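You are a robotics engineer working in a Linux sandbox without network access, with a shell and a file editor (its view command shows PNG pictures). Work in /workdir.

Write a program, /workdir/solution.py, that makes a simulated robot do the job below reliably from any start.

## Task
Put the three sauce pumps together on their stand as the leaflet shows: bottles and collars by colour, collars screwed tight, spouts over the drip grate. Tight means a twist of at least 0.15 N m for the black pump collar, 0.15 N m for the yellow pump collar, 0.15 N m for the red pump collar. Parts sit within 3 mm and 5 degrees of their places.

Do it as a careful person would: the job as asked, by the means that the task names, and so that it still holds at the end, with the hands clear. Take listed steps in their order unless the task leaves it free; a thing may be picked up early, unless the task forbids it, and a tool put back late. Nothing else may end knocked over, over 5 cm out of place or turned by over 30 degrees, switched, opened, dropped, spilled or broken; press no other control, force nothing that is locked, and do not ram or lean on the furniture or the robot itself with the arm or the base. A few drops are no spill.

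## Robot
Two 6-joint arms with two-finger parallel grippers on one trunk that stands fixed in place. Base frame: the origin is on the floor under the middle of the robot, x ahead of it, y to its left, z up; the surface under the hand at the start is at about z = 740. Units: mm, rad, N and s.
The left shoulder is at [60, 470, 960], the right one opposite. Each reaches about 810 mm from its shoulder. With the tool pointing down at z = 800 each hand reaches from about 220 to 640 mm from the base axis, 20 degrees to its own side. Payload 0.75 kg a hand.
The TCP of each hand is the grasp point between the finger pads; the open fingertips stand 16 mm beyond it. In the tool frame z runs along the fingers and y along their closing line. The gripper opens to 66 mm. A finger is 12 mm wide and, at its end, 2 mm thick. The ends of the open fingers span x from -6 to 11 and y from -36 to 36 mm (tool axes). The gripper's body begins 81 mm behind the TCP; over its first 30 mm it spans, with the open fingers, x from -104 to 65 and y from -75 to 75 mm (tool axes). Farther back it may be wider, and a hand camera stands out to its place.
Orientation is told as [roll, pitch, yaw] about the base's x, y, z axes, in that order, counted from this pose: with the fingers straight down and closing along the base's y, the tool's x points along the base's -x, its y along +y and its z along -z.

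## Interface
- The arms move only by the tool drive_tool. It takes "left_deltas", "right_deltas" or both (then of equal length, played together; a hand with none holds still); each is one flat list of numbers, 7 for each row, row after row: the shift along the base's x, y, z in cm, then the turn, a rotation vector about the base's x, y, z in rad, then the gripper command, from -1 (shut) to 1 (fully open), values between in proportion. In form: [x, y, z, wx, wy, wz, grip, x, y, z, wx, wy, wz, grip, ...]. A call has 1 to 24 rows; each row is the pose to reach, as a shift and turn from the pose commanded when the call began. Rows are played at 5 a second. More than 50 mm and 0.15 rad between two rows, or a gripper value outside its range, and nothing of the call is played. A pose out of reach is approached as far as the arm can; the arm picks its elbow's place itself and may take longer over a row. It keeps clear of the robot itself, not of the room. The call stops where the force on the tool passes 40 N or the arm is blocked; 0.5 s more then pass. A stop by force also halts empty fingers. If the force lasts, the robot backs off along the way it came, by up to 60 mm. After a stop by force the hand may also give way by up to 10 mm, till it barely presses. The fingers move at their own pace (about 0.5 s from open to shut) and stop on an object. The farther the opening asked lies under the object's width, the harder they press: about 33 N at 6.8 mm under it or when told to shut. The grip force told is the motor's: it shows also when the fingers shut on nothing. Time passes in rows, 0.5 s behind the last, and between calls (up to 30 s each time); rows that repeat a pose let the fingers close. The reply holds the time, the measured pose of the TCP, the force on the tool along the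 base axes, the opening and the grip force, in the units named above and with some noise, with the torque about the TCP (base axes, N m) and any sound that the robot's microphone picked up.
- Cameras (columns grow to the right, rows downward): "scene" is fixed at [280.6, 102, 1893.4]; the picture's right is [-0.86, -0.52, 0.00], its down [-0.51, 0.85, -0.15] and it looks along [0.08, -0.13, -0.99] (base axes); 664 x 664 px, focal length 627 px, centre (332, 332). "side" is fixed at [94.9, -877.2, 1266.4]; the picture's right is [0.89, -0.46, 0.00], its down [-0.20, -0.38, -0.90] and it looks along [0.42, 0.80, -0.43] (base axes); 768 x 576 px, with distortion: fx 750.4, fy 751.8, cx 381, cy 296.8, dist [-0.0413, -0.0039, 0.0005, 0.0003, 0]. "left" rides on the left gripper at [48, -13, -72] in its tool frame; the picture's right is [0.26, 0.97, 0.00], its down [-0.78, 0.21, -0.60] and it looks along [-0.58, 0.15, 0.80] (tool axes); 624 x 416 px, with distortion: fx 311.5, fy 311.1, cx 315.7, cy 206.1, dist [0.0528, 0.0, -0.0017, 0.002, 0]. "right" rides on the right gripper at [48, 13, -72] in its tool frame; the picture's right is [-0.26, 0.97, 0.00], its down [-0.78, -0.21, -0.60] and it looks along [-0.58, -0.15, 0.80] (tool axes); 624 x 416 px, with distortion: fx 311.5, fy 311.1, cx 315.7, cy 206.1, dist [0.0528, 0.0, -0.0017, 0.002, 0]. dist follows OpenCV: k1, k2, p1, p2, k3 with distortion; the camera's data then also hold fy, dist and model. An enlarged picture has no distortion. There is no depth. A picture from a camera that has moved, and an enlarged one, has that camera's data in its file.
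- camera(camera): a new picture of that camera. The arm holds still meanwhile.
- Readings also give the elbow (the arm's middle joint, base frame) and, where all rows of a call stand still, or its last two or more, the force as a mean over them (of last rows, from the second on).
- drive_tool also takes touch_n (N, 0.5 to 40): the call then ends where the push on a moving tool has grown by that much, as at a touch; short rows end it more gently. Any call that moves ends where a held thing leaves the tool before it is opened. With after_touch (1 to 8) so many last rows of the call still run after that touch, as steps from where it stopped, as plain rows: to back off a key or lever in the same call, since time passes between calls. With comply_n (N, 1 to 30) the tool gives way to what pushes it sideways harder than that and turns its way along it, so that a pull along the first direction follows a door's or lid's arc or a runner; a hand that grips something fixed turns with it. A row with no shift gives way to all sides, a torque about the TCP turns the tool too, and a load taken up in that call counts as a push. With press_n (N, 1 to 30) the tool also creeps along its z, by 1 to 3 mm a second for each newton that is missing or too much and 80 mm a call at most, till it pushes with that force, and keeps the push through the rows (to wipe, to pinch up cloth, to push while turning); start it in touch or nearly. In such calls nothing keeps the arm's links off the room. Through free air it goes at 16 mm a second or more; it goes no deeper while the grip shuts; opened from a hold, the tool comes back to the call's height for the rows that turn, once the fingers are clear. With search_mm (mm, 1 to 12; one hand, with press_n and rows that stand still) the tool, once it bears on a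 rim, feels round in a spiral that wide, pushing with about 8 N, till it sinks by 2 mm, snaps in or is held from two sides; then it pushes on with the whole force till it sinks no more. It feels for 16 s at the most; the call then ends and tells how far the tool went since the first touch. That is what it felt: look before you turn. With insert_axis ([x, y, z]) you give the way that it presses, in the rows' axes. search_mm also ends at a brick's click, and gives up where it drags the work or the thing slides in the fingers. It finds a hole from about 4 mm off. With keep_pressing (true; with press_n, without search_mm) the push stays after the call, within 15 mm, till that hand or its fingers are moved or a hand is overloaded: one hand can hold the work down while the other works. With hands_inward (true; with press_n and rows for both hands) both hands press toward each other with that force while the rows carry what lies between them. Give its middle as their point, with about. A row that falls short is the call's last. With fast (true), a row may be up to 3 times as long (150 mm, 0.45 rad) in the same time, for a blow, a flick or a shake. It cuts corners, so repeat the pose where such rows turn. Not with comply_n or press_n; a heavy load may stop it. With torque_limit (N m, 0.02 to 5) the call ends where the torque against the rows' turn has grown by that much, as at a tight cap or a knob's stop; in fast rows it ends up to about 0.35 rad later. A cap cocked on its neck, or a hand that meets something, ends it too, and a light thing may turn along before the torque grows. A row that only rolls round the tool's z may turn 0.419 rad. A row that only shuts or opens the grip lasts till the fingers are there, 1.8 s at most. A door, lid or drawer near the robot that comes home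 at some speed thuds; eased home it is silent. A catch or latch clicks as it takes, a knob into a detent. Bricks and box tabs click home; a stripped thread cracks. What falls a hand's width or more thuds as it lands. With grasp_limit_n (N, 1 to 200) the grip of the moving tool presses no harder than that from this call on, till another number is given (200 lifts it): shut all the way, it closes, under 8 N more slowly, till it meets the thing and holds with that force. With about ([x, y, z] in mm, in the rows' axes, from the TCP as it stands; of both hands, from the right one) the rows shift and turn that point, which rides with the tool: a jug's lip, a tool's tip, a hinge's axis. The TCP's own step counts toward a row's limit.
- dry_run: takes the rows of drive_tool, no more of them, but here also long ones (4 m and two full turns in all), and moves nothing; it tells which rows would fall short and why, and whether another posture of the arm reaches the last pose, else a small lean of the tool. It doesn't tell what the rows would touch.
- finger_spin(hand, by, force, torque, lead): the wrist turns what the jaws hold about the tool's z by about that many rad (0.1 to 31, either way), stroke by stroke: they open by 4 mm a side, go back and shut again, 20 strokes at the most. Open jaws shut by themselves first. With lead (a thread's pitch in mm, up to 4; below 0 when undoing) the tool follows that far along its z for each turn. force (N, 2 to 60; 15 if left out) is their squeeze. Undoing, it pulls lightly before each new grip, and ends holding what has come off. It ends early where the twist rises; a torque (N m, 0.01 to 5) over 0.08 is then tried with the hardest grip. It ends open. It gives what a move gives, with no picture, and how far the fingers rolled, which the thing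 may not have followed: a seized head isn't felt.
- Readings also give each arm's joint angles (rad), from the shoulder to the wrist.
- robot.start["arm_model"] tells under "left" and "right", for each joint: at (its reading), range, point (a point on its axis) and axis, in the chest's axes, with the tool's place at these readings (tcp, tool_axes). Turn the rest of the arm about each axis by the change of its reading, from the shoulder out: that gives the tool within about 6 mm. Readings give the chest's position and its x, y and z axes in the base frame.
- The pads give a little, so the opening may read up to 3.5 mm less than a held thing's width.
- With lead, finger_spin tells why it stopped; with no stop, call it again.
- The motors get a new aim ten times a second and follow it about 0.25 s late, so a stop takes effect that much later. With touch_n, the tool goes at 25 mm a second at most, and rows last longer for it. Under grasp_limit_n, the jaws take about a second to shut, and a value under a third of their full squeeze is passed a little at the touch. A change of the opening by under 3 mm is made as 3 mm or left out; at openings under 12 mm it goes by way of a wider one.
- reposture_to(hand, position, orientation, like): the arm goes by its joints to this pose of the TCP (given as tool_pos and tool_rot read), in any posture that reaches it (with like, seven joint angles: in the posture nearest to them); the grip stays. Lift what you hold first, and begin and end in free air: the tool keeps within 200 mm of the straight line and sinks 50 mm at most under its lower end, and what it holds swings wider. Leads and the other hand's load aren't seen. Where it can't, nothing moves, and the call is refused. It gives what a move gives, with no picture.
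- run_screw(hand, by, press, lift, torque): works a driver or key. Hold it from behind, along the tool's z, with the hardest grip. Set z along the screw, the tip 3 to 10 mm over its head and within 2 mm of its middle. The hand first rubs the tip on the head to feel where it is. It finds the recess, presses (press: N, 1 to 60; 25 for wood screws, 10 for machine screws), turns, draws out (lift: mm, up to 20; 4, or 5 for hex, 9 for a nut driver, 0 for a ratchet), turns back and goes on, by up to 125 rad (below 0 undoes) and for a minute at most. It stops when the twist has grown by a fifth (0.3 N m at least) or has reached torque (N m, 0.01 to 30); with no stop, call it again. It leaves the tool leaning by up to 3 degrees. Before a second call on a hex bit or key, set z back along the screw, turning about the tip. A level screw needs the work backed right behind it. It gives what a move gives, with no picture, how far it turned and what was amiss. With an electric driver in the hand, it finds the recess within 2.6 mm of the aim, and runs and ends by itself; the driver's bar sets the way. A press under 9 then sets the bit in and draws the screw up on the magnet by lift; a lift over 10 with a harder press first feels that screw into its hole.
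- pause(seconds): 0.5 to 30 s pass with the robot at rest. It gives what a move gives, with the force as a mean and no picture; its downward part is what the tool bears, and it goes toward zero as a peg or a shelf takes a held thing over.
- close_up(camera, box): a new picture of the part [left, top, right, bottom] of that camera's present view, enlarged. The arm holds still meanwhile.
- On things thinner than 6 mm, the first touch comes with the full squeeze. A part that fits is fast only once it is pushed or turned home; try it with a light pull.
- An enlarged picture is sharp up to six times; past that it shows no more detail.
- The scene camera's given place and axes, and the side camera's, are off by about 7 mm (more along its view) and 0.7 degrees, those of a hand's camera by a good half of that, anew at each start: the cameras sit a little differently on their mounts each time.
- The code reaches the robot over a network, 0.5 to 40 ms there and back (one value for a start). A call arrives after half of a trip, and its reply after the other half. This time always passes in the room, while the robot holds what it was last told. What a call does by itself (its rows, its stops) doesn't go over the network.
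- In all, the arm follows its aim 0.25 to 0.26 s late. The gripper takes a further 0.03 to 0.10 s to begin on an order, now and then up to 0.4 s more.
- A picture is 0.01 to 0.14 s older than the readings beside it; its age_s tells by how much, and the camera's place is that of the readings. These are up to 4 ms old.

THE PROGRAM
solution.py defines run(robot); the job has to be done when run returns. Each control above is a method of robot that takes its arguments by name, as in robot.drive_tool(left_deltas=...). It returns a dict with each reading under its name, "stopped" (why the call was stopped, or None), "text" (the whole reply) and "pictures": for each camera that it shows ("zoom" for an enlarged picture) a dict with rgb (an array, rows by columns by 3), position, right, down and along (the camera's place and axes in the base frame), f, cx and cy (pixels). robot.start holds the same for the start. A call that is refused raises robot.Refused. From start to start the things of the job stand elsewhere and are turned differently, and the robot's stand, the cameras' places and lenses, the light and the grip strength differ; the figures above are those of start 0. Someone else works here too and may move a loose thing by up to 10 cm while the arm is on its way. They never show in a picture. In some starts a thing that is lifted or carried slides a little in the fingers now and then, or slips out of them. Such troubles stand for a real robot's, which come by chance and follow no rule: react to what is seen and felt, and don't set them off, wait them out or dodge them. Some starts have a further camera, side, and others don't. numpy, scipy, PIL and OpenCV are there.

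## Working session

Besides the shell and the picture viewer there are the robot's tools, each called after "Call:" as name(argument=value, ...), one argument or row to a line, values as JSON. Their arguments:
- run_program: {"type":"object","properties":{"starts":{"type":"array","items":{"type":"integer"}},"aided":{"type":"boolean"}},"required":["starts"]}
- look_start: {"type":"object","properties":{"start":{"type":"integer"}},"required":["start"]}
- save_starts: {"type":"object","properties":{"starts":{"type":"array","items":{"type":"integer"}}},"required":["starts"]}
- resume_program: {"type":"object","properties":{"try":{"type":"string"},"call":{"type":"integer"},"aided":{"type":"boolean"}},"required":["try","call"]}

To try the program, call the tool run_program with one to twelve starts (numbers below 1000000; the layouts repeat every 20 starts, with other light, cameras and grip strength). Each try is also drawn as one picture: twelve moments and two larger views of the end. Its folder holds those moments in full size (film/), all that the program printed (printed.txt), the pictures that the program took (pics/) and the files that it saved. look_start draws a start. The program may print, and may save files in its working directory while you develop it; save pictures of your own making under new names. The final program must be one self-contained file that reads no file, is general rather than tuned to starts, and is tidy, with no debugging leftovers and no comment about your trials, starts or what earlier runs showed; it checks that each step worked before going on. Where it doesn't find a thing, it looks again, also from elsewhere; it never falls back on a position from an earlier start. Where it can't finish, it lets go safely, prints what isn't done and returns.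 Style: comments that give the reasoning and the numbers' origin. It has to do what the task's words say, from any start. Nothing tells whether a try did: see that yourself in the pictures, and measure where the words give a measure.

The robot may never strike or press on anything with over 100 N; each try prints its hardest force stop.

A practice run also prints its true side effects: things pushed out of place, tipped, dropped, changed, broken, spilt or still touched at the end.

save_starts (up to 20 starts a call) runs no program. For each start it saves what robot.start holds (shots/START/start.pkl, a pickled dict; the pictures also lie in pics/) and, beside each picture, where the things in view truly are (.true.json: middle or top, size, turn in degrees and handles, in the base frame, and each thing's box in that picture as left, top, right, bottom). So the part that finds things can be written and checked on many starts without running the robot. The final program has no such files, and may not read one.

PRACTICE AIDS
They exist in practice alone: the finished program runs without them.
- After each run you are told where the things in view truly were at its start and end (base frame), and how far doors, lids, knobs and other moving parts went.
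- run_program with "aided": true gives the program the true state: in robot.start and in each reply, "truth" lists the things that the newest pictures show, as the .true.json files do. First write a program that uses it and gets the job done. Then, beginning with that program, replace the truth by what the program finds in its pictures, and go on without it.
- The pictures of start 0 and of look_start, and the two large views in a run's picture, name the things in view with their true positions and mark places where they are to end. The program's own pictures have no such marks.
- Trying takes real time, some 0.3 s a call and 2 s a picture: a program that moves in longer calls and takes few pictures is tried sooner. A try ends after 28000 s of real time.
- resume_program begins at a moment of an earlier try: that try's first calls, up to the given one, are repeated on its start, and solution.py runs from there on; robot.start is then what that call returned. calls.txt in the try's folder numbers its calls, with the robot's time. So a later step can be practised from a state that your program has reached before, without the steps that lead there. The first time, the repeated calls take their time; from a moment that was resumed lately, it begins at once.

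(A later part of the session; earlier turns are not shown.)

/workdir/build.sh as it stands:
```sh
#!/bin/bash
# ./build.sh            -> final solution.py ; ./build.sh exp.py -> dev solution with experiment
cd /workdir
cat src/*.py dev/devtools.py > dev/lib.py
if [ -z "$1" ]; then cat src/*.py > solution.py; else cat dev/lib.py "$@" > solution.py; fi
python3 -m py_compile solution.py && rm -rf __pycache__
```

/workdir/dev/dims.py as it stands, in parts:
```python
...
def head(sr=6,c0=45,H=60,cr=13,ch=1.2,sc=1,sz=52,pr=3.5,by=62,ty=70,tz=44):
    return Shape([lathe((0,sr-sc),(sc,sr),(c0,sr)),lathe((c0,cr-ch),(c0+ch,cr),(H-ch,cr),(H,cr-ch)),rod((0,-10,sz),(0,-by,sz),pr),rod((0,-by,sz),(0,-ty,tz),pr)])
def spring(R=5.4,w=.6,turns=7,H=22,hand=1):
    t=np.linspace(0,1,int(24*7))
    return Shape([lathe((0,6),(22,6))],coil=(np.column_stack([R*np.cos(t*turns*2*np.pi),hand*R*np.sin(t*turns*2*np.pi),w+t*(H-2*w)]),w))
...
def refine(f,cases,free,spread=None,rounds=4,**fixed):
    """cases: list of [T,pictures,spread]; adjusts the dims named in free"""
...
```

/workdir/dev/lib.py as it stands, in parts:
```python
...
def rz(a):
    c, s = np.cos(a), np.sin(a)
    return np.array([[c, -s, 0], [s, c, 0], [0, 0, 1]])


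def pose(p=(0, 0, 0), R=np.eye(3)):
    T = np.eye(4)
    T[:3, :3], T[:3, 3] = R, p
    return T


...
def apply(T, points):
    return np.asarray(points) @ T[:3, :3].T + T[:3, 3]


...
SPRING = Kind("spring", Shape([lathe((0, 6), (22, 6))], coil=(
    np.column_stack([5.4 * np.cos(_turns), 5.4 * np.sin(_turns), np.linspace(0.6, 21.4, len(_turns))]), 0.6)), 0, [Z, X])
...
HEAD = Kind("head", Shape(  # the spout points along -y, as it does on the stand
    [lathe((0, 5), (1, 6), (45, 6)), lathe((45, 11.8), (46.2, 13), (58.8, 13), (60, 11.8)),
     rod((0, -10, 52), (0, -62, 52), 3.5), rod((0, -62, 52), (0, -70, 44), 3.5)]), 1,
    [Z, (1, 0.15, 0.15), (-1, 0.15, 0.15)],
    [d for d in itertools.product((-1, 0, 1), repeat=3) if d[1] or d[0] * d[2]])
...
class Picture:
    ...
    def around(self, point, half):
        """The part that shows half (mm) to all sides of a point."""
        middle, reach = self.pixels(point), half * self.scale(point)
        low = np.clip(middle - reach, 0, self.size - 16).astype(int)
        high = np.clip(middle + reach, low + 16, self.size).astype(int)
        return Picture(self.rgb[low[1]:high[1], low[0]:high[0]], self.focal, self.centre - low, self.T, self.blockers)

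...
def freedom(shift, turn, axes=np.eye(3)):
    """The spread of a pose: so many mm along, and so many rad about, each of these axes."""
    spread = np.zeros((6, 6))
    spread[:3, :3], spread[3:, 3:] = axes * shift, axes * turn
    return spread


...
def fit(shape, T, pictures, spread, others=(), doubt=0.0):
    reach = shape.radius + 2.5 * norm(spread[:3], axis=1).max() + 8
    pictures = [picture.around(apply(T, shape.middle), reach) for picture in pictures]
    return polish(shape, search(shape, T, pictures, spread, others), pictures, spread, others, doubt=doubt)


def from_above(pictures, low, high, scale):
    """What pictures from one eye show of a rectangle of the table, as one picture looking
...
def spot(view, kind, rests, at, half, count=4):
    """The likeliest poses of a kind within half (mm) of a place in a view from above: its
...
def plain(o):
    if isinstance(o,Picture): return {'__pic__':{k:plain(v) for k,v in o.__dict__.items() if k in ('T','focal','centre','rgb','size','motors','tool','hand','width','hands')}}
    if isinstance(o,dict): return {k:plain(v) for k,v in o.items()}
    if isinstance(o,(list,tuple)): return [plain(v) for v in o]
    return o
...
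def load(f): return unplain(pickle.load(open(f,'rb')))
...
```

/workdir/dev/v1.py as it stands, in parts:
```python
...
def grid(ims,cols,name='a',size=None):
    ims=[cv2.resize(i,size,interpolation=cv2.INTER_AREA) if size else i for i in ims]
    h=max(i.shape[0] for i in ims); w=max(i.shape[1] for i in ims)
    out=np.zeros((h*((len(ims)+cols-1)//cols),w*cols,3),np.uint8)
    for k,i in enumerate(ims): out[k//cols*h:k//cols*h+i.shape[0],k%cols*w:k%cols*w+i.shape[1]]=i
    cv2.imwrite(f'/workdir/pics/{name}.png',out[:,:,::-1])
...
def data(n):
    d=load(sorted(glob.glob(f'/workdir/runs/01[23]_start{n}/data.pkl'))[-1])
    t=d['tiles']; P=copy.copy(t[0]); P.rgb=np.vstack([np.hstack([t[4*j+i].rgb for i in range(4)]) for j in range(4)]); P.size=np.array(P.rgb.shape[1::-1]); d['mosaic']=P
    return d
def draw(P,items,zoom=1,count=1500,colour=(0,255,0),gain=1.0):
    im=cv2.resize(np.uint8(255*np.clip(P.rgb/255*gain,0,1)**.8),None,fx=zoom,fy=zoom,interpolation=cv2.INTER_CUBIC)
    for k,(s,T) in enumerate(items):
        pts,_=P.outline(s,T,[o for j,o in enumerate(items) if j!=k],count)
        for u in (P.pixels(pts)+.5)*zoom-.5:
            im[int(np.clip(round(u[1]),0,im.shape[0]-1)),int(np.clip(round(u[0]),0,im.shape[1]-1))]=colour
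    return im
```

```bash
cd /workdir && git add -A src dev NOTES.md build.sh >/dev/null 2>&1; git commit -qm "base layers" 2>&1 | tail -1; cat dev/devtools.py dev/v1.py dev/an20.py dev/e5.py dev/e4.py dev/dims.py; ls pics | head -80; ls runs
```

```text
bash: line 72: git: command not found


# ---- dev only ----
import pickle, time, os, sys
class Rec:
    """Wraps the robot: logs calls, times and truth."""
    def __init__(self, robot):
        self._r=robot; self.start=robot.start; self.Refused=robot.Refused; self.n=0; self.log=open('trace.txt','a'); self.t=robot.start.get('t',0); self.truth=robot.start.get('truth')
    def __getattr__(self,name):
        f=getattr(self._r,name)
        def call(**kw):
            self.n+=1
            r=f(**kw)
            self.t=r.get('t',self.t)
            if r.get('truth'): self.truth=r['truth']
            extra=[l for l in r['text'].split('\n') if not l.startswith(('left_','right_','t:','chest','left joints allow','right joints allow'))]
            opts={k:(v if not k.endswith('deltas') else len(v)//7) for k,v in kw.items() if k not in('box','like','orientation')}
            hs=[h for h in SIDE if h+'_deltas' in kw or kw.get('hand')==h]
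            st=' '.join(f"{h[0]}:{r[h+'_tool_pos']} F{r[h+'_wrist_force']} w{r[h+'_width']}" for h in hs if h+'_tool_pos' in r)
            self.log.write(f"#{self.n} t{self.t} {name} {opts} {st} {r['stopped'] or ''} {extra if name not in ('camera','close_up') else ''}\n"); self.log.flush()
            return r
        return call
def plain(o):
    if isinstance(o,Picture): return {'__pic__':{k:plain(v) for k,v in o.__dict__.items() if k in ('T','focal','centre','rgb','size','motors','tool','hand','width','hands')}}
    if isinstance(o,dict): return {k:plain(v) for k,v in o.items()}
    if isinstance(o,(list,tuple)): return [plain(v) for v in o]
    return o
def unplain(o):
    if isinstance(o,dict) and '__pic__' in o:
        p=Picture.__new__(Picture); p.__dict__.update(o['__pic__']); p.blockers=[]
        if hasattr(p,'K'): p.focal=p.K[0,0]; p.centre=p.K[:2,2]-.5+(.5*p.focal/311.5 if hasattr(p,'hand') else 0)
        if hasattr(p,'hand') and 'gripper' in globals(): p.blockers=[(gripper(round(p.width)),p.tool)]
        return p
    if isinstance(o,dict): return {k:unplain(v) for k,v in o.items()}
    if isinstance(o,list): return [unplain(v) for v in o]
    return o
def save(name,obj):
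    pickle.dump(plain(obj),open(name+'.pkl','wb'))
def load(f): return unplain(pickle.load(open(f,'rb')))
def cal_state(scene,arms): return dict(scene=scene.whole.T,**{h:(a.offsets,a.mount,a.told_mount) for h,a in arms.items()})
np.set_printoptions(precision=2,suppress=True,linewidth=170)
import sys; sys.path.insert(0,'dev')
from lib import *
def grid(ims,cols,name='a',size=None):
    ims=[cv2.resize(i,size,interpolation=cv2.INTER_AREA) if size else i for i in ims]
    h=max(i.shape[0] for i in ims); w=max(i.shape[1] for i in ims)
    out=np.zeros((h*((len(ims)+cols-1)//cols),w*cols,3),np.uint8)
    for k,i in enumerate(ims): out[k//cols*h:k//cols*h+i.shape[0],k%cols*w:k%cols*w+i.shape[1]]=i
    cv2.imwrite(f'/workdir/pics/{name}.png',out[:,:,::-1])
import glob,copy
def data(n):
    d=load(sorted(glob.glob(f'/workdir/runs/01[23]_start{n}/data.pkl'))[-1])
    t=d['tiles']; P=copy.copy(t[0]); P.rgb=np.vstack([np.hstack([t[4*j+i].rgb for i in range(4)]) for j in range(4)]); P.size=np.array(P.rgb.shape[1::-1]); d['mosaic']=P
    return d
def draw(P,items,zoom=1,count=1500,colour=(0,255,0),gain=1.0):
    im=cv2.resize(np.uint8(255*np.clip(P.rgb/255*gain,0,1)**.8),None,fx=zoom,fy=zoom,interpolation=cv2.INTER_CUBIC)
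    for k,(s,T) in enumerate(items):
        pts,_=P.outline(s,T,[o for j,o in enumerate(items) if j!=k],count)
        for u in (P.pixels(pts)+.5)*zoom-.5:
            im[int(np.clip(round(u[1]),0,im.shape[0]-1)),int(np.clip(round(u[0]),0,im.shape[1]-1))]=colour
    return im
from v1 import *
import sys
REG={STAND:((400,560),(-100,160)),RACK:((400,600),(-420,-180)),BOARD:((400,600),(200,440)),GUTTER:((270,560),(150,500)),GRATE:((270,560),(150,500)),BOTTLE:((480,820),(60,560)),COLLAR:((300,620),(60,560)),
 BARREL:((440,800),(-500,0)),HEAD:((260,620),(-500,0)),SPRING:((250,620),(-500,0))}
def tiles(xs,ys,size):
    nx,ny=[int(np.ceil((b-a)/size)) for a,b in (xs,ys)]
    for i in range(nx):
        for j in range(ny): yield np.array([xs[0]+(i+.5)*(xs[1]-xs[0])/nx,ys[0]+(j+.5)*(ys[1]-ys[0])/ny]),max((xs[1]-xs[0])/nx,(ys[1]-ys[0])/ny)/2
if __name__=='__main__':
  for n in map(int,sys.argv[1:]):
    d=data(n); t0=time.time(); fine=from_above([d['mosaic']],np.array([200,-620.]),np.array([900,680.]),2.0); coarse=from_above([d['mosaic']],np.array([200,-620.]),np.array([900,680.]),1.0)
    items=[]
    for kind,(xs,ys) in REG.items():
        t0=time.time(); big=kind.shape.radius>100; view=coarse if big else fine
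        c=sorted([f for at,half in tiles(xs,ys,300 if big else 190) for f in spot(view,kind,kind.rests,at,half)],key=lambda f:-f[0])[:4 if big else 9]; t1=time.time()
        out=[]
        for sc,T in c:
            T,sh=fit(kind.shape,T,[fine],freedom([2.5,2.5,.5],[.002,.002,.03]) if kind.shape.radius>140 else freedom([2.5,2.5,3],[.05,.05,.03] if big else [.2,.2,.1]))
            m=apply(T,kind.shape.middle); e=min([norm((np.array(t['centre'])-m)[:2]) for t in d['truth'] if kind.name in t['name']] or [0])
            out.append(f"{sc:.2f}/{sh[0]:.2f}{'*' if e<14 else ''}")
            if len(out)<=(1 if big else 3): items.append((kind.shape,T))
        print(n,kind.name,f'{t1-t0:.1f}s {time.time()-t1:.1f}s',' '.join(out))
    grid([draw(fine,items,.7,1200)],1,f'd{n}')
def run(robot):
    robot=Rec(robot)
    arms={h:Arm(robot,h) for h in SIDE}; scene=SceneCamera(robot)
    for h,a in arms.items(): a.reposture(parked(h))
    c=Calibration(scene,arms); c.run()
    print('cal',len(c.views),[round(float(np.sqrt((m**2).mean())),2) for m in c.misses(c.x)])
    follow_together({a:[parked(h)] for h,a in arms.items()})
    whole=scene.picture(); truth=robot.truth
    tiles=[]
    for j in range(4):
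        for i in range(4):
            tiles.append(Picture(robot.close_up(camera='scene',box=[166*i,166*j,166*i+166,166*j+166])['pictures']['zoom'],whole.T))
    def box(P,p,half):
        r=max(half*P.scale(p),P.size[1]/12); u=P.pixels(p); r=np.array([r*P.size[0]/P.size[1],r]); r=np.minimum(r,P.size/2)
        u=np.clip(u,r,P.size-r); return [float(v) for v in np.r_[u-r,u+r]]
    rng=np.random.default_rng(int(whole.eye[0]*100)%1000)
    out=[]
    for t in sorted(truth,key=lambda t:t['centre'][1]):
        p=np.array(t['centre']); half=max(t['size'])*.5+20; half=min(half,110)
        a=arms['left' if p[1]>0 or 'stand' in t['name'] else 'right']; az0=heading(p-SHOULDER[a.hand]); daz=rng.uniform(-.7,.7)
        if a.hand=='left' and abs(arms['right'].q[0])<1.2: arms['right'].follow([parked('right')])
        for tl in np.arange(rng.uniform(.2,.7),1.2,.1):
            d=rz(az0+daz)@ry(-tl)@-Z; done=False
            for dist in np.arange(max(170,2.2*half),500,15):
                T=pose(p-d*dist,frame(d,rz(az0+daz)@Y)@rx(-.3))@inverse(a.mount)
                if T[2,3]>(900 if a.hand=='left' else 880) and T[0,3]<650: done=True; break
            q=postures(a.hand,T)
            if done and q and workable(q[0]): break
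        else: continue
        a.follow([q[0]])
        P=Picture(robot.start['pictures'][a.hand],a.tool@a.mount)
        out.append((t,a.picture(box(P,p,half)),robot.truth))
    follow_together({a:[parked(h)] for h,a in arms.items()})
    scene.picture()
    save('data',dict(cal=cal_state(scene,arms),whole=whole,tiles=tiles,truth=truth,truth_end=robot.truth,out=out,plane=c.plane(c.x),leaflet=c.print))
def run(robot):
    robot=Rec(robot)
    tr=[t for t in robot.start['truth'] if t['name']=='sauce stand'][0]; print(tr)
    arms={h:Arm(robot,h) for h in SIDE}; scene=SceneCamera(robot)
    for h,a in arms.items(): a.reposture(parked(h))
    c=Calibration(scene,arms); c.run()
    follow_together({a:[parked(h)] for h,a in arms.items()})
    S=pose([*tr['centre'][:2],740],rz(rad(tr['yaw'])))
    a=arms['left']
    p=apply(S,[-41,26,26])
    R=rx(0)@ry(-.75)@DOWN
    T=pose(p,S[:3,:3]@rz(np.pi/2)@R)
    q=postures('left',shifted(T,Z*80)); print(q)
    a.follow([q[0]],opening=45); a.picture()
    a.straight(shifted(T,Z*30)); a.settle(shifted(T,Z*30)); a.picture()
    a.straight(T,pace=.4); a.picture(); a.grip(0); a.grip(0); a.picture(); print('w',a.width,a.lag)
    a.straight(shifted(T,[-130,0,0]),pace=.3); a.picture(); scene.picture(); print('w',a.width,a.lag,a.tool[:3,3])
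    a.straight(shifted(T,[-130,0,40]),pace=.3); a.picture(); robot.camera(camera='side'); print('w',a.width,a.lag,a.tool[:3,3])
    print([t for t in robot.truth if t['name']=='sauce stand'])
    a.straight(shifted(T,[-130,0,0]),pace=.3); a.grip(45)
    a.straight(shifted(T,[-130,0,100]))
    a.follow([parked('left')]); scene.picture()
from v1 import *
from scipy.spatial import cKDTree
def bottle(h=27.5,r=8,top=81.5,sh=3,shw=22,ch=2.5,nr=14.5,bore=10.75,H=102):
    return Shape([np.vstack([ring(0,r-ch*.6,(h-ch,h-ch)),slab(ch,top,(h,h),r),ring(top+sh,r,(shw,shw))]),lathe((top,nr),(H,nr))],[ring(H,bore)])
def barrel(L=93,tr=4,c0=50,c1=56,br=10,f0=90,fr=13.5,bore=6.65):
    return Shape([lathe((0,tr),(c0,tr)),lathe((c0,tr),(c1,br),(f0,br)),lathe((f0,fr),(L,fr))],[ring(L,bore)])
def collar(R=18.6,h=17,nr=9.7,H=24,bore=6.5):
    return Shape([lathe((0,R),(h,R)),lathe((h,nr),(H,nr))],[ring(H,bore)])
def head(sr=6,c0=45,H=60,cr=13,ch=1.2,sc=1,sz=52,pr=3.5,by=62,ty=70,tz=44):
    return Shape([lathe((0,sr-sc),(sc,sr),(c0,sr)),lathe((c0,cr-ch),(c0+ch,cr),(H-ch,cr),(H,cr-ch)),rod((0,-10,sz),(0,-by,sz),pr),rod((0,-by,sz),(0,-ty,tz),pr)])
def spring(R=5.4,w=.6,turns=7,H=22,hand=1):
    t=np.linspace(0,1,int(24*7))
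    return Shape([lathe((0,6),(22,6))],coil=(np.column_stack([R*np.cos(t*turns*2*np.pi),hand*R*np.sin(t*turns*2*np.pi),w+t*(H-2*w)]),w))
def gutter(a=111,b=18,r=3,H=17,wall=2,ch=1):
    return Shape([np.vstack([ring(0,r-ch*.6,(a-ch,b-ch)),slab(ch,H,(a,b),r)])],[ring(H,1.5,(a-wall,b-wall))])
def grate(a=107,b=14,r=3,t=3,ta=12,tb=4,H=21,hr=6,x1=28,x2=56,x3=84):
    return Shape([slab(0,t,(a,b),r),slab(t,H,(ta,tb),1.2)],[ring(t,hr,at=(s*x,0)) for s in(1,-1) for x in (x1,x2,x3)])
def stand(a=130,b=67,t=4,ba=128,bb=37,by=28.5,br=5,H=34,p=85,ph=28,pr=5,fy=-43.5,fa=113,fb=19,fw=2,fh=8):
    return Shape([block((-a,a),(-b,b),(0,t)),slab(t,H,(ba,bb),br,(0,by))],[ring(H,pr,(ph,ph),(x,by)) for x in(-p,0,p)]+[ring(fh,.1,(fa,fb),(0,fy))])
def rack(a=160,b=140,r=15,x1=90,x2=20,x3=-109,w1=15,w2=15,w3=12.5,L=119,L3=116,h1=38,h2=30,h3=12,p=85,r1=4.3,r2=6.4,r3=6.6):
    rails=((x1,w1,h1,r1),(x2,w2,h2,r2),(x3,w3,h3,r3)); Ls={x1:L,x2:L,x3:L3}
    return Shape([slab(0,8,(a,b),r),*[block((x-w,x+w),(-Ls[x],Ls[x]),(8,h)) for x,w,h,_ in rails]],[ring(h,q,at=(x,y)) for x,w,h,q in rails for y in(-p,0,p)])
def defaults(f): return dict(zip(f.__code__.co_varnames,f.__defaults__))
def refine(f,cases,free,spread=None,rounds=4,**fixed):
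    """cases: list of [T,pictures,spread]; adjusts the dims named in free"""
    par={**defaults(f),**fixed}
    for it in range(rounds):
        s=f(**par); var=[f(**{**par,k:par[k]+.1}) for k in free]
        A=np.eye(len(free))*1.; b=np.zeros(len(free))
        for c in cases:
            T,pics,spread=c; T,sh=polish(s,T,pics,spread,reaches=(1,.7,.5)); c[0]=T; mid=apply(T,s.middle)
            rows=[];rhs=[]
            for P in pics:
                pts,n=P.outline(s,T,(),900); u=P.pixels(pts); sc=P.scale(mid); win=np.hypot((1.5 if it<rounds-2 else .6)*sc,1.5)
                if len(pts)<10: continue
                o,cl=P.offsets(u,n,win); w=np.sqrt(cl/(1+(2*o/win)**2)**2*(60/900)/(.1+(.1*sc)**2))
                slope=np.column_stack([((P.pixels(pts+.01*d)-u)*n).sum(1) for d in np.eye(3)])*100
                J=np.hstack([slope,np.cross(pts-mid,slope)])@spread; cols=[]
                for v in var:
                    p2,n2=P.outline(v,T,(),6000); _,j=cKDTree(p2).query(pts); d=((P.pixels(p2[j])-u)*n2[j]).sum(1)*(n2[j]*n).sum(1)/.1
                    cols.append(np.where((np.abs(d)<1.6*sc)&(np.abs((n2[j]*n).sum(1))>.99),d,0))
                rows.append(np.hstack([J,np.transpose(cols)])*w[:,None]); rhs.append(o*w)
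            M=np.vstack(rows); r=np.concatenate(rhs); N=M.T@M; N[:6,:6]+=np.eye(6); g=M.T@r
            K=np.linalg.solve(N[:6,:6],N[:6,6:]); A+=N[6:,6:]-N[6:,:6]@K; b+=g[6:]-K.T@g[:6]
        d=np.linalg.solve(A,b)
        for k,x in zip(free,d): par[k]+=float(np.clip(x,-1.5,1.5))
    print(f.__name__,' '.join(f'{k}={par[k]:.2f}({e:.2f})' for k,e in zip(free,np.sqrt(np.diag(np.linalg.inv(A))))))
    return par
a.png
b.png
c.png
d6.png
d8.png
m0.png
m1.png
m2.png
m3.png
m4.png
001_start0
003_start0
004_start8
004_start9
005_start3
006_start0
006_start13
007_start5
008_start5
009_start0
009_start13
009_start6
010_start13
011_start0
012_start0
012_start1
012_start2
012_start3
012_start4
012_start5
012_start6
012_start7
012_start8
012_start9
013_start14
013_start16
013_start3
```

View /workdir/start0/pics/000_scene.png

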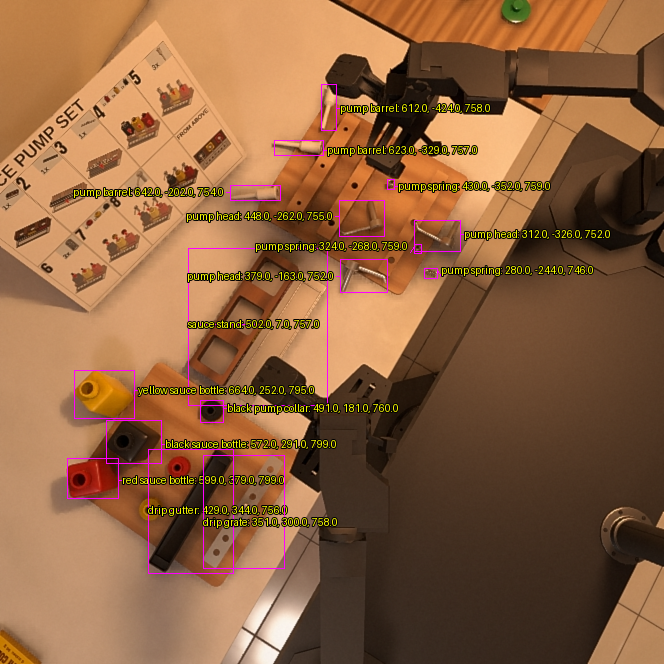

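View /workdir/start0/pics/000_side.png

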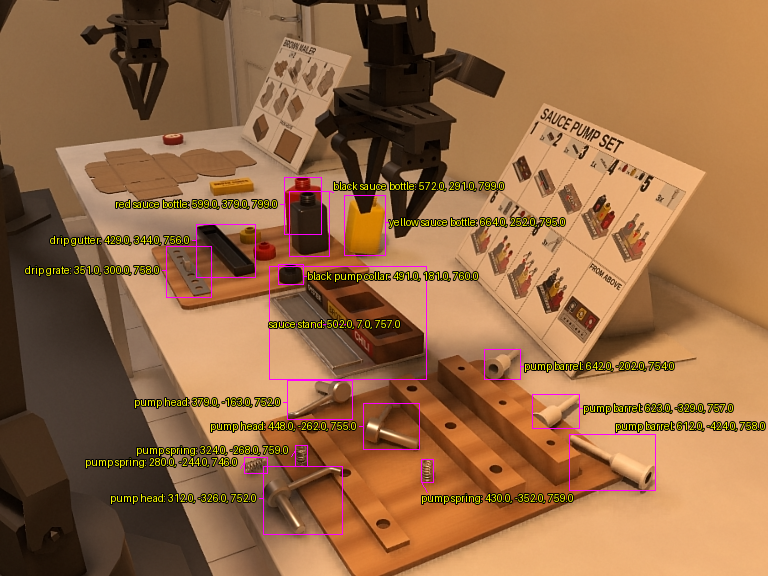

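```bash
cd /workdir && python3 - <<'E'
import json,glob
t=json.load(open(glob.glob('shots/0/pics/*scene*.true.json')[0]))
print(json.dumps(t)[:1500])
for n in range(20):
    things={}
    for f in glob.glob(f'shots/{n}/pics/*.true.json'):
        d=json.load(open(f))
        d=d if isinstance(d,list) else d.get('things',d)
        for t in d: things[(t['name'],tuple(round(c) for c in t['centre']))]=t
    s=''
    for (name,c),t in sorted(things.items(),key=lambda k:k[0][0].split()[-1]):
        nm=name.split()[-1][:3]
        if nm in('sta','bot','bar','hea','spr','col','gut','gra'): s+=f" {nm}({c[0]},{c[1]},{c[2]-740}"+(f",{t['yaw']:.0f}°" if nm in('sta','gut','gra') else '')+')'
    print(n,s)
E
```

```text
{"time_s": 0.0, "things": [{"name": "sauce stand", "centre": [502.0, 7.0, 757.0], "size": [260.0, 134.0, 34.0], "yaw": -91.0, "tilt": 0, "foot_top_z": [740.0, 774.0], "box": [188, 248, 327, 405]}, {"name": "black sauce bottle", "centre": [572.0, 291.0, 799.0], "size": [55.0, 55.0, 102.0], "yaw": -92.0, "tilt": 0, "foot_top_z": [748.0, 850.0], "box": [106, 420, 161, 463]}, {"name": "pump barrel", "centre": [642.0, -202.0, 754.0], "size": [27.0, 27.0, 93.0], "yaw": -56.0, "tilt": 78, "foot_top_z": [729.0, 778.0], "box": [230, 185, 280, 200]}, {"name": "pump spring", "centre": [430.0, -352.0, 759.0], "size": [12.0, 12.0, 22.0], "yaw": -127.0, "tilt": 0, "foot_top_z": [748.0, 770.0], "box": [387, 179, 394, 189]}, {"name": "pump head", "centre": [379.0, -163.0, 752.0], "size": [26.0, 85.0, 60.0], "yaw": -61.0, "tilt": 71, "foot_top_z": [725.0, 778.0], "box": [340, 259, 387, 292]}, {"name": "yellow sauce bottle", "centre": [664.0, 252.0, 795.0], "size": [55.0, 55.0, 102.0], "yaw": -102.0, "tilt": 10, "foot_top_z": [740.0, 850.0], "box": [74, 370, 134, 418]}, {"name": "pump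 barrel", "centre": [623.0, -329.0, 757.0], "size": [27.0, 27.0, 93.0], "yaw": -71.0, "tilt": 84, "foot_top_z": [736.0, 778.0], "box": [274, 140, 323, 155]}, {"name": "pump spring", "centre": [280.0, -244.0, 746.0], "size": [12.0, 12.0, 22.0], "yaw": -83.0, "tilt": 90, "foot_top_z": [738.0, 753.0], "box": [424, 268, 437, 278]}, {"name": "pump head", "centre": [312.0, -326.0, 752.0], "size": [26.0, 85.0, 60.0], "ya
0  bar(642,-202,14) bar(623,-329,17) bar(612,-424,18) bot(572,291,59) bot(664,252,55) bot(599,379,59) col(491,181,20) gra(351,300,18,-92°) gut(429,344,16,91°) hea(379,-163,12) hea(312,-326,12) hea(448,-262,15) spr(430,-352,19) spr(280,-244,6) spr(324,-268,19) sta(502,7,17,-91°)
1  bar(618,-262,17) bar(610,-159,9) bar(542,-380,48) bot(591,286,59) bot(594,181,59) bot(638,396,59) col(494,211,20) gra(314,306,16,90°) gut(426,297,16,-91°) hea(337,-145,9) hea(308,-239,11) hea(429,-375,15) spr(399,-286,19) spr(456,-187,19) spr(411,-203,19) sta(460,23,17,-9°)
2  bar(649,-342,13) bar(626,-229,17) bar(637,-432,12) bot(772,269,51) bot(603,197,59) bot(546,380,59) col(470,206,20) gra(311,246,18,107°) gut(395,287,16,-87°) hea(385,-240,17) hea(381,-395,17) hea(456,-420,37) spr(316,-282,19) spr(276,-240,6) spr(414,-300,19) sta(479,-11,17,-103°)
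3  bar(542,-200,19) bar(651,-234,9) bar(662,-290,13) bot(662,308,55) bot(578,189,59) bot(564,354,59) col(480,232,20) gra(323,322,18,90°) gut(415,320,16,-93°) hea(493,-276,21) hea(331,-99,7) hea(429,-433,15) spr(436,-330,19) spr(394,-158,11) spr(309,-213,19) sta(500,-10,17,-90°)
4  bar(683,-149,12) bar(669,-239,17) bar(632,-341,18) bot(662,380,59) bot(585,278,59) bot(643,477,59) col(504,287,20) gra(392,413,18,-97°) gut(459,405,16,-97°) hea(350,-52,7) hea(446,-196,15) hea(526,-330,15) spr(480,-318,19) spr(352,-231,19) spr(459,-33,11) sta(517,104,17,-178°)
5  bar(605,-419,18) bar(644,-335,9) bar(641,-255,13) bot(651,333,55) bot(609,223,59) bot(558,398,59) col(478,248,20) gra(337,311,18,-89°) gut(404,311,16,-89°) hea(494,-397,35) hea(397,-405,17) hea(362,-183,13) spr(336,-131,11) spr(502,-185,19) spr(444,-262,19) sta(497,-22,17,-91°)
6  bar(643,-316,15) bar(607,-238,17) bar(571,-336,42) bot(564,300,59) bot(613,208,59) bot(653,334,55) col(496,202,20) gra(343,313,18,-93°) gut(409,309,16,-93°) hea(338,-424,13) hea(455,-310,37) hea(455,-395,37) spr(461,-159,11) spr(292,-282,11) spr(409,-351,19) sta(476,-9,17,18°)
7  bar(505,-98,16) bar(506,-116,27) bar(568,-175,17) bot(542,404,59) bot(539,312,59) bot(565,486,59) col(364,265,17) gra(287,414,18,-92°) gut(354,412,16,-92°) hea(406,-201,15) hea(303,-245,16) hea(395,-348,12) spr(263,-48,11) spr(338,-66,11) spr(379,-105,19) sta(453,87,17,-23°)
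8  bar(656,-234,17) bar(683,-377,13) bar(633,-311,17) bot(659,328,59) bot(646,223,59) bot(699,460,56) col(526,221,20) gra(382,282,18,86°) gut(460,340,16,-90°) hea(350,-173,13) hea(436,-246,15) hea(492,-354,37) spr(498,-140,19) spr(392,-117,11) spr(431,-190,19) sta(516,35,17,-97°)
9  bar(607,-208,17) bar(614,-324,17) bar(637,-263,13) bot(624,328,59) bot(624,245,59) bot(667,446,55) col(421,256,20) gra(352,345,18,-90°) gut(420,444,16,90°) hea(389,-370,10) hea(375,-217,17) hea(389,-60,7) spr(430,-107,6) spr(302,-130,19) spr(315,-181,19) sta(500,40,17,-90°)
10  bar(607,-383,17) bar(596,-261,17) bar(649,-214,13) bot(597,331,59) bot(619,212,59) bot(545,448,59) col(430,243,20) gra(343,340,18,-90°) gut(422,407,16,-89°) hea(466,-178,37) hea(449,-231,15) hea(464,-421,11) spr(437,-298,19) spr(349,-324,19) spr(300,-324,11) sta(437,41,17,-125°)
11  bar(593,-388,17) bar(613,-187,17) bar(542,-385,48) bot(586,307,59) bot(551,198,59) bot(562,384,59) col(474,216,20) gra(338,303,18,-91°) gut(405,302,16,-91°) hea(494,-193,10) hea(455,-310,37) hea(455,-395,37) spr(357,-138,11) spr(296,-186,11) spr(454,-176,19) sta(500,-10,17,-90°)
12  bar(655,-387,13) bar(634,-276,12) bar(654,-320,13) bot(565,290,59) bot(661,257,55) bot(648,408,55) col(480,205,20) gra(343,290,18,-90°) gut(410,290,16,-90°) hea(404,-188,10) hea(430,-319,15) hea(428,-382,15) spr(297,-224,6) spr(337,-405,19) spr(320,-348,19) sta(492,-12,17,23°)
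13  bar(625,-129,54) bar(671,-122,12) bar(709,-269,9) bot(701,349,55) bot(659,192,27) bot(615,504,59) col(519,328,20) gra(393,390,18,-90°) gut(456,441,16,93°) hea(537,-276,19) hea(459,-237,15) hea(373,-213,13) spr(416,-86,19) spr(360,-284,19) spr(453,-170,19) sta(531,98,17,-92°)
14  bar(670,-452,14) bar(679,-323,13) bar(660,-367,17) bot(710,226,55) bot(624,171,59) bot(650,335,59) col(554,115,19) gra(401,252,18,-89°) gut(468,253,16,-89°) hea(343,-394,13) hea(493,-349,37) hea(442,-414,16) spr(504,-223,19) spr(337,-233,6) spr(429,-298,19) sta(523,-33,17,172°)
15  bar(585,-406,18) bar(629,-397,13) bar(643,-339,13) bot(652,348,55) bot(622,159,59) bot(562,393,59) col(495,227,20) gra(340,324,18,98°) gut(410,290,16,-90°) hea(359,-163,11) hea(444,-319,37) hea(457,-439,12) spr(487,-194,19) spr(374,-240,19) spr(380,-331,19) sta(500,-10,17,-90°)
16  bar(598,-403,47) bar(745,-378,9) bar(716,-442,12) bot(656,220,59) bot(663,99,59) bot(770,257,51) col(552,120,20) gra(406,228,18,-90°) gut(473,227,16,-90°) hea(524,-301,15) hea(520,-359,37) hea(453,-274,17) spr(392,-409,19) spr(345,-377,11) spr(406,-305,19) sta(493,-74,17,-15°)
17  bar(525,-428,17) bar(647,-395,17) bar(688,-261,9) bot(659,278,55) bot(572,214,59) bot(574,405,59) col(480,159,20) gra(343,290,18,-90°) gut(410,290,16,-90°) hea(465,-233,37) hea(503,-347,21) hea(291,-241,9) spr(398,-284,19) spr(504,-196,19) spr(407,-362,19) sta(480,-17,17,-92°)
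18  bar(625,-410,17) bar(544,-150,9) bar(661,-339,9) bot(697,341,27) bot(565,245,59) bot(562,389,59) col(473,177,20) gra(342,299,18,-89°) gut(409,300,16,-89°) hea(401,-386,17) hea(317,-331,13) hea(449,-282,15) spr(308,-218,19) spr(392,-131,11) spr(477,-165,11) sta(484,14,17,18°)
19  bar(646,-191,13) bar(641,-114,13) bar(636,-36,9) bot(653,431,55) bot(563,357,59) bot(776,496,51) col(478,354,20) gra(337,432,18,-87°) gut(404,435,16,-87°) hea(487,-60,15) hea(413,-48,13) hea(455,-245,37) spr(389,-15,11) spr(316,-209,19) spr(292,-265,11) sta(419,148,17,-35°)
```

View /workdir/pics/d8.png

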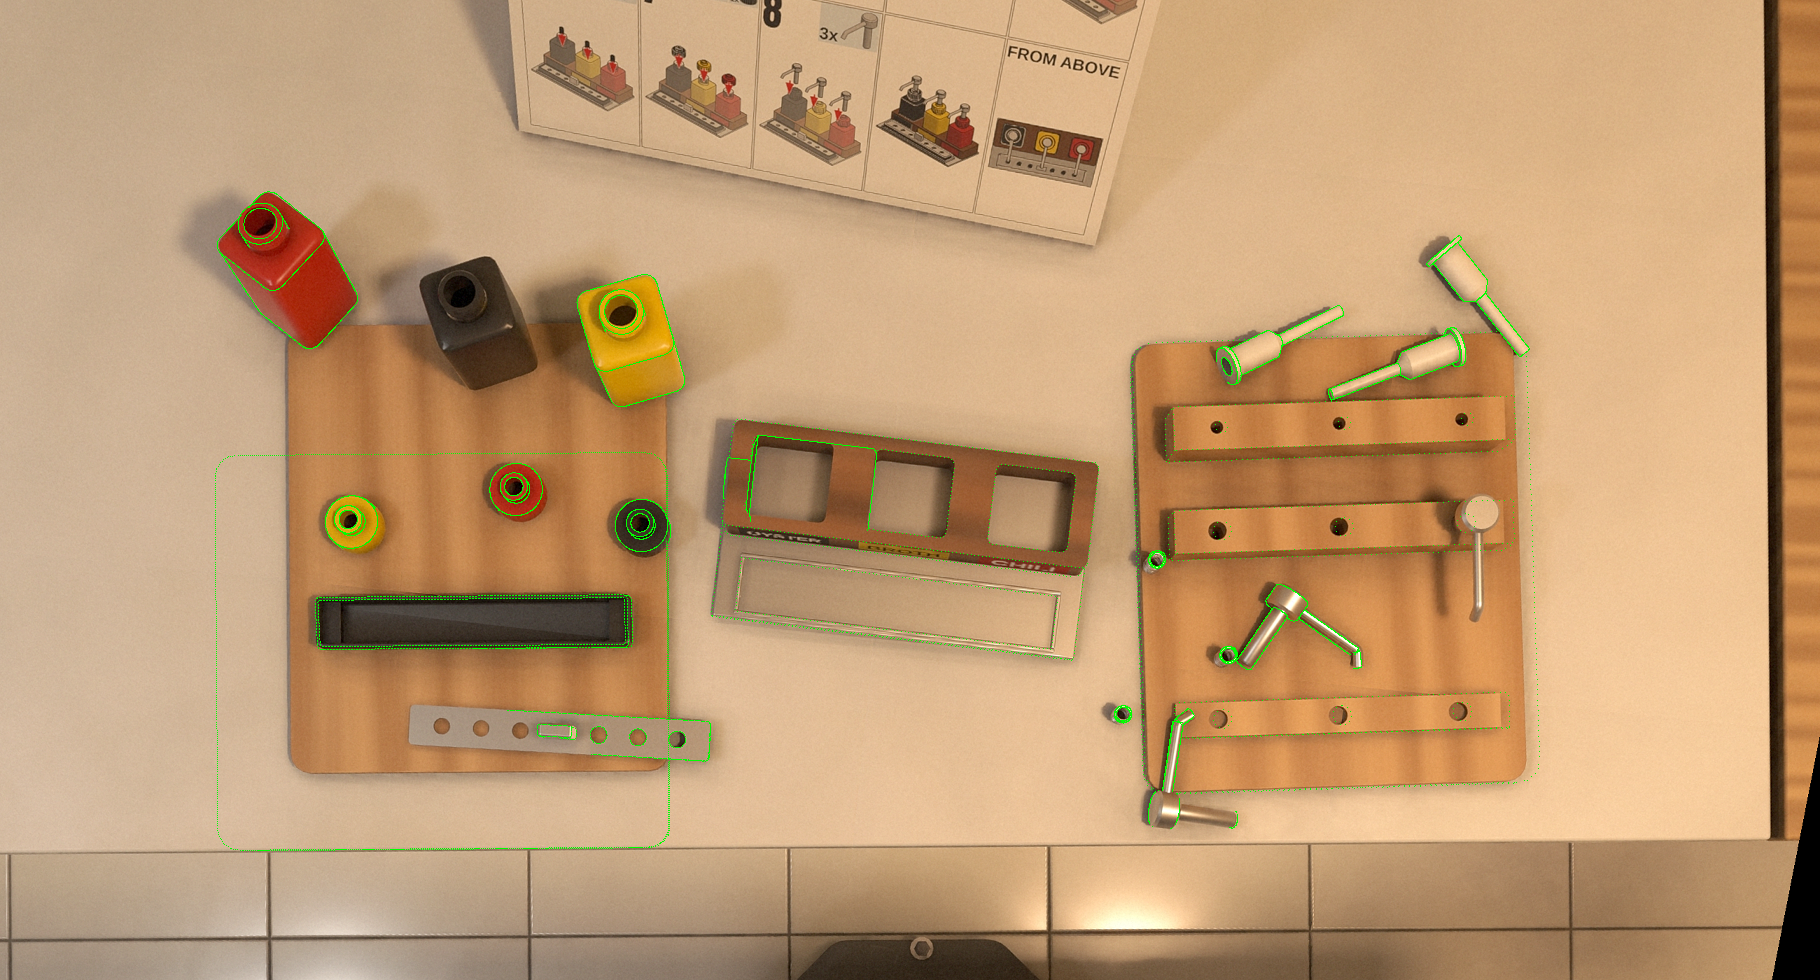

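```bash
cd /workdir && ./build.sh dev/e5.py && cat > dev/an21.py <<'E'
from dims import *
import sys
ims=[];cases={'head':[],'spring':[]}
for n in (0,1,2,4,5,6,7,8,9):
    d=data(n); fine=from_above([d['mosaic']],np.array([200,-620.]),np.array([900,680.]),2.0)
    for t,P,tr in d['out']:
        for kind in (HEAD,SPRING):
            if kind.name not in t['name']: continue
            c=np.array(t['centre'])
            cand=spot(fine,kind,kind.rests,c[:2],14,2)
            fits=[fit(kind.shape,T,[fine],freedom([2.5,2.5,3],[.2,.2,.1])) for _,T in cand]
            T,sh=max(fits,key=lambda f:f[1][0])
            if kind is SPRING:
                if t['tilt']>5: continue
                best=[]
                for hand in (1,-1):
                  for turns in (5,6,7,8):
                    s=spring(hand=hand,turns=turns)
                    T0=pose(T[:3,3]); 
                    r=[fit(s,T0@pose(R=rz(a)),[P],freedom([3,3,2],[.01,.01,.6])) for a in (0,2.1,4.2)]
                    best.append((max(x[1][0] for x in r),hand,turns,max(r,key=lambda x:x[1][0])[0]))
                best.sort(key=lambda b:-b[0]); print(n,[(round(b[0],2),b[1],b[2]) for b in best[:4]])
                ims.append(draw(P.around(apply(best[0][3],s.middle),18),[(spring(hand=best[0][1],turns=best[0][2]),best[0][3])],2,600))
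            else:
                T,sh2=fit(kind.shape,T,[P],freedom([4,4,3],[.08,.08,.05]))
                print(n,'head',sh,sh2,t['tilt'])
                if sh2[0]>.6: cases['head'].append([T,[P],freedom([3,3,3],[.1,.1,.1])])
    if n>=4 and len(ims)>7: break
pickle.dump(plain(cases),open('/tmp/cases.pkl','wb'))
grid(ims[:8],4,'a',(400,400))
par=refine(head,cases['head'],['c0','cr','ch','sc','sz','pr','by','ty','tz','sr'])
grid([draw(c[1][0],[(head(**par),c[0])],1,1200) for c in cases['head'][:6]],3,'b')
E
python3 dev/an21.py
```

```text
0 [(np.float64(0.64), -1, 6), (np.float64(0.63), 1, 5), (np.float64(0.63), 1, 8), (np.float64(0.63), 1, 6)]
0 head [np.float64(0.6993865030674846)] [np.float64(0.6887608069164265)] 81
0 [(np.float64(0.73), -1, 5), (np.float64(0.72), 1, 5), (np.float64(0.71), -1, 8), (np.float64(0.7), 1, 8)]
0 head [np.float64(0.6099071207430341)] [np.float64(0.7138728323699421)] 81
0 head [np.float64(0.6090651558073654)] [np.float64(0.6947040498442367)] 71
1 head [np.float64(0.3435754189944134)] [0.0] 81
1 [(0.0, 1, 5), (0.0, 1, 6), (0.0, 1, 7), (0.0, 1, 8)]
1 head [np.float64(0.7267267267267268)] [0.0] 74
1 [(0.0, 1, 5), (0.0, 1, 6), (0.0, 1, 7), (0.0, 1, 8)]
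1 [(0.0, 1, 5), (0.0, 1, 6), (0.0, 1, 7), (0.0, 1, 8)]
1 head [np.float64(0.6893732970027248)] [0.0] 91
2 head [np.float64(0.6699346405228758)] [0.0] 3
2 head [np.float64(0.5726495726495726)] [0.0] 89
2 [(0.0, 1, 5), (0.0, 1, 6), (0.0, 1, 7), (0.0, 1, 8)]
2 [(0.0, 1, 5), (0.0, 1, 6), (0.0, 1, 7), (0.0, 1, 8)]
2 head [np.float64(0.5043731778425656)] [0.0] 81
4 head [np.float64(0.49572649572649574)] [np.float64(0.6697530864197531)] 81
4 [(np.float64(0.71), 1, 6), (np.float64(0.7), -1, 7), (np.float64(0.68), 1, 5), (np.float64(0.68), -1, 8)]
4 [(np.float64(0.78), -1, 6), (np.float64(0.78), 1, 6), (np.float64(0.77), 1, 5), (np.float64(0.77), 1, 7)]
4 head [np.float64(0.4495677233429395)] [np.float64(0.7478753541076487)] 81
4 head [np.float64(0.7623188405797101)] [np.float64(0.6438746438746439)] 81
4 [(np.float64(0.66), 1, 7), (np.float64(0.64), 1, 5), (np.float64(0.62), 1, 6), (np.float64(0.62), 1, 8)]
head c0=45.37(0.11) cr=13.06(0.05) ch=1.27(0.14) sc=1.46(0.22) sz=52.29(0.08) pr=3.41(0.02) by=62.00(0.21) ty=69.38(0.21) tz=43.44(0.12) sr=5.99(0.02)
```

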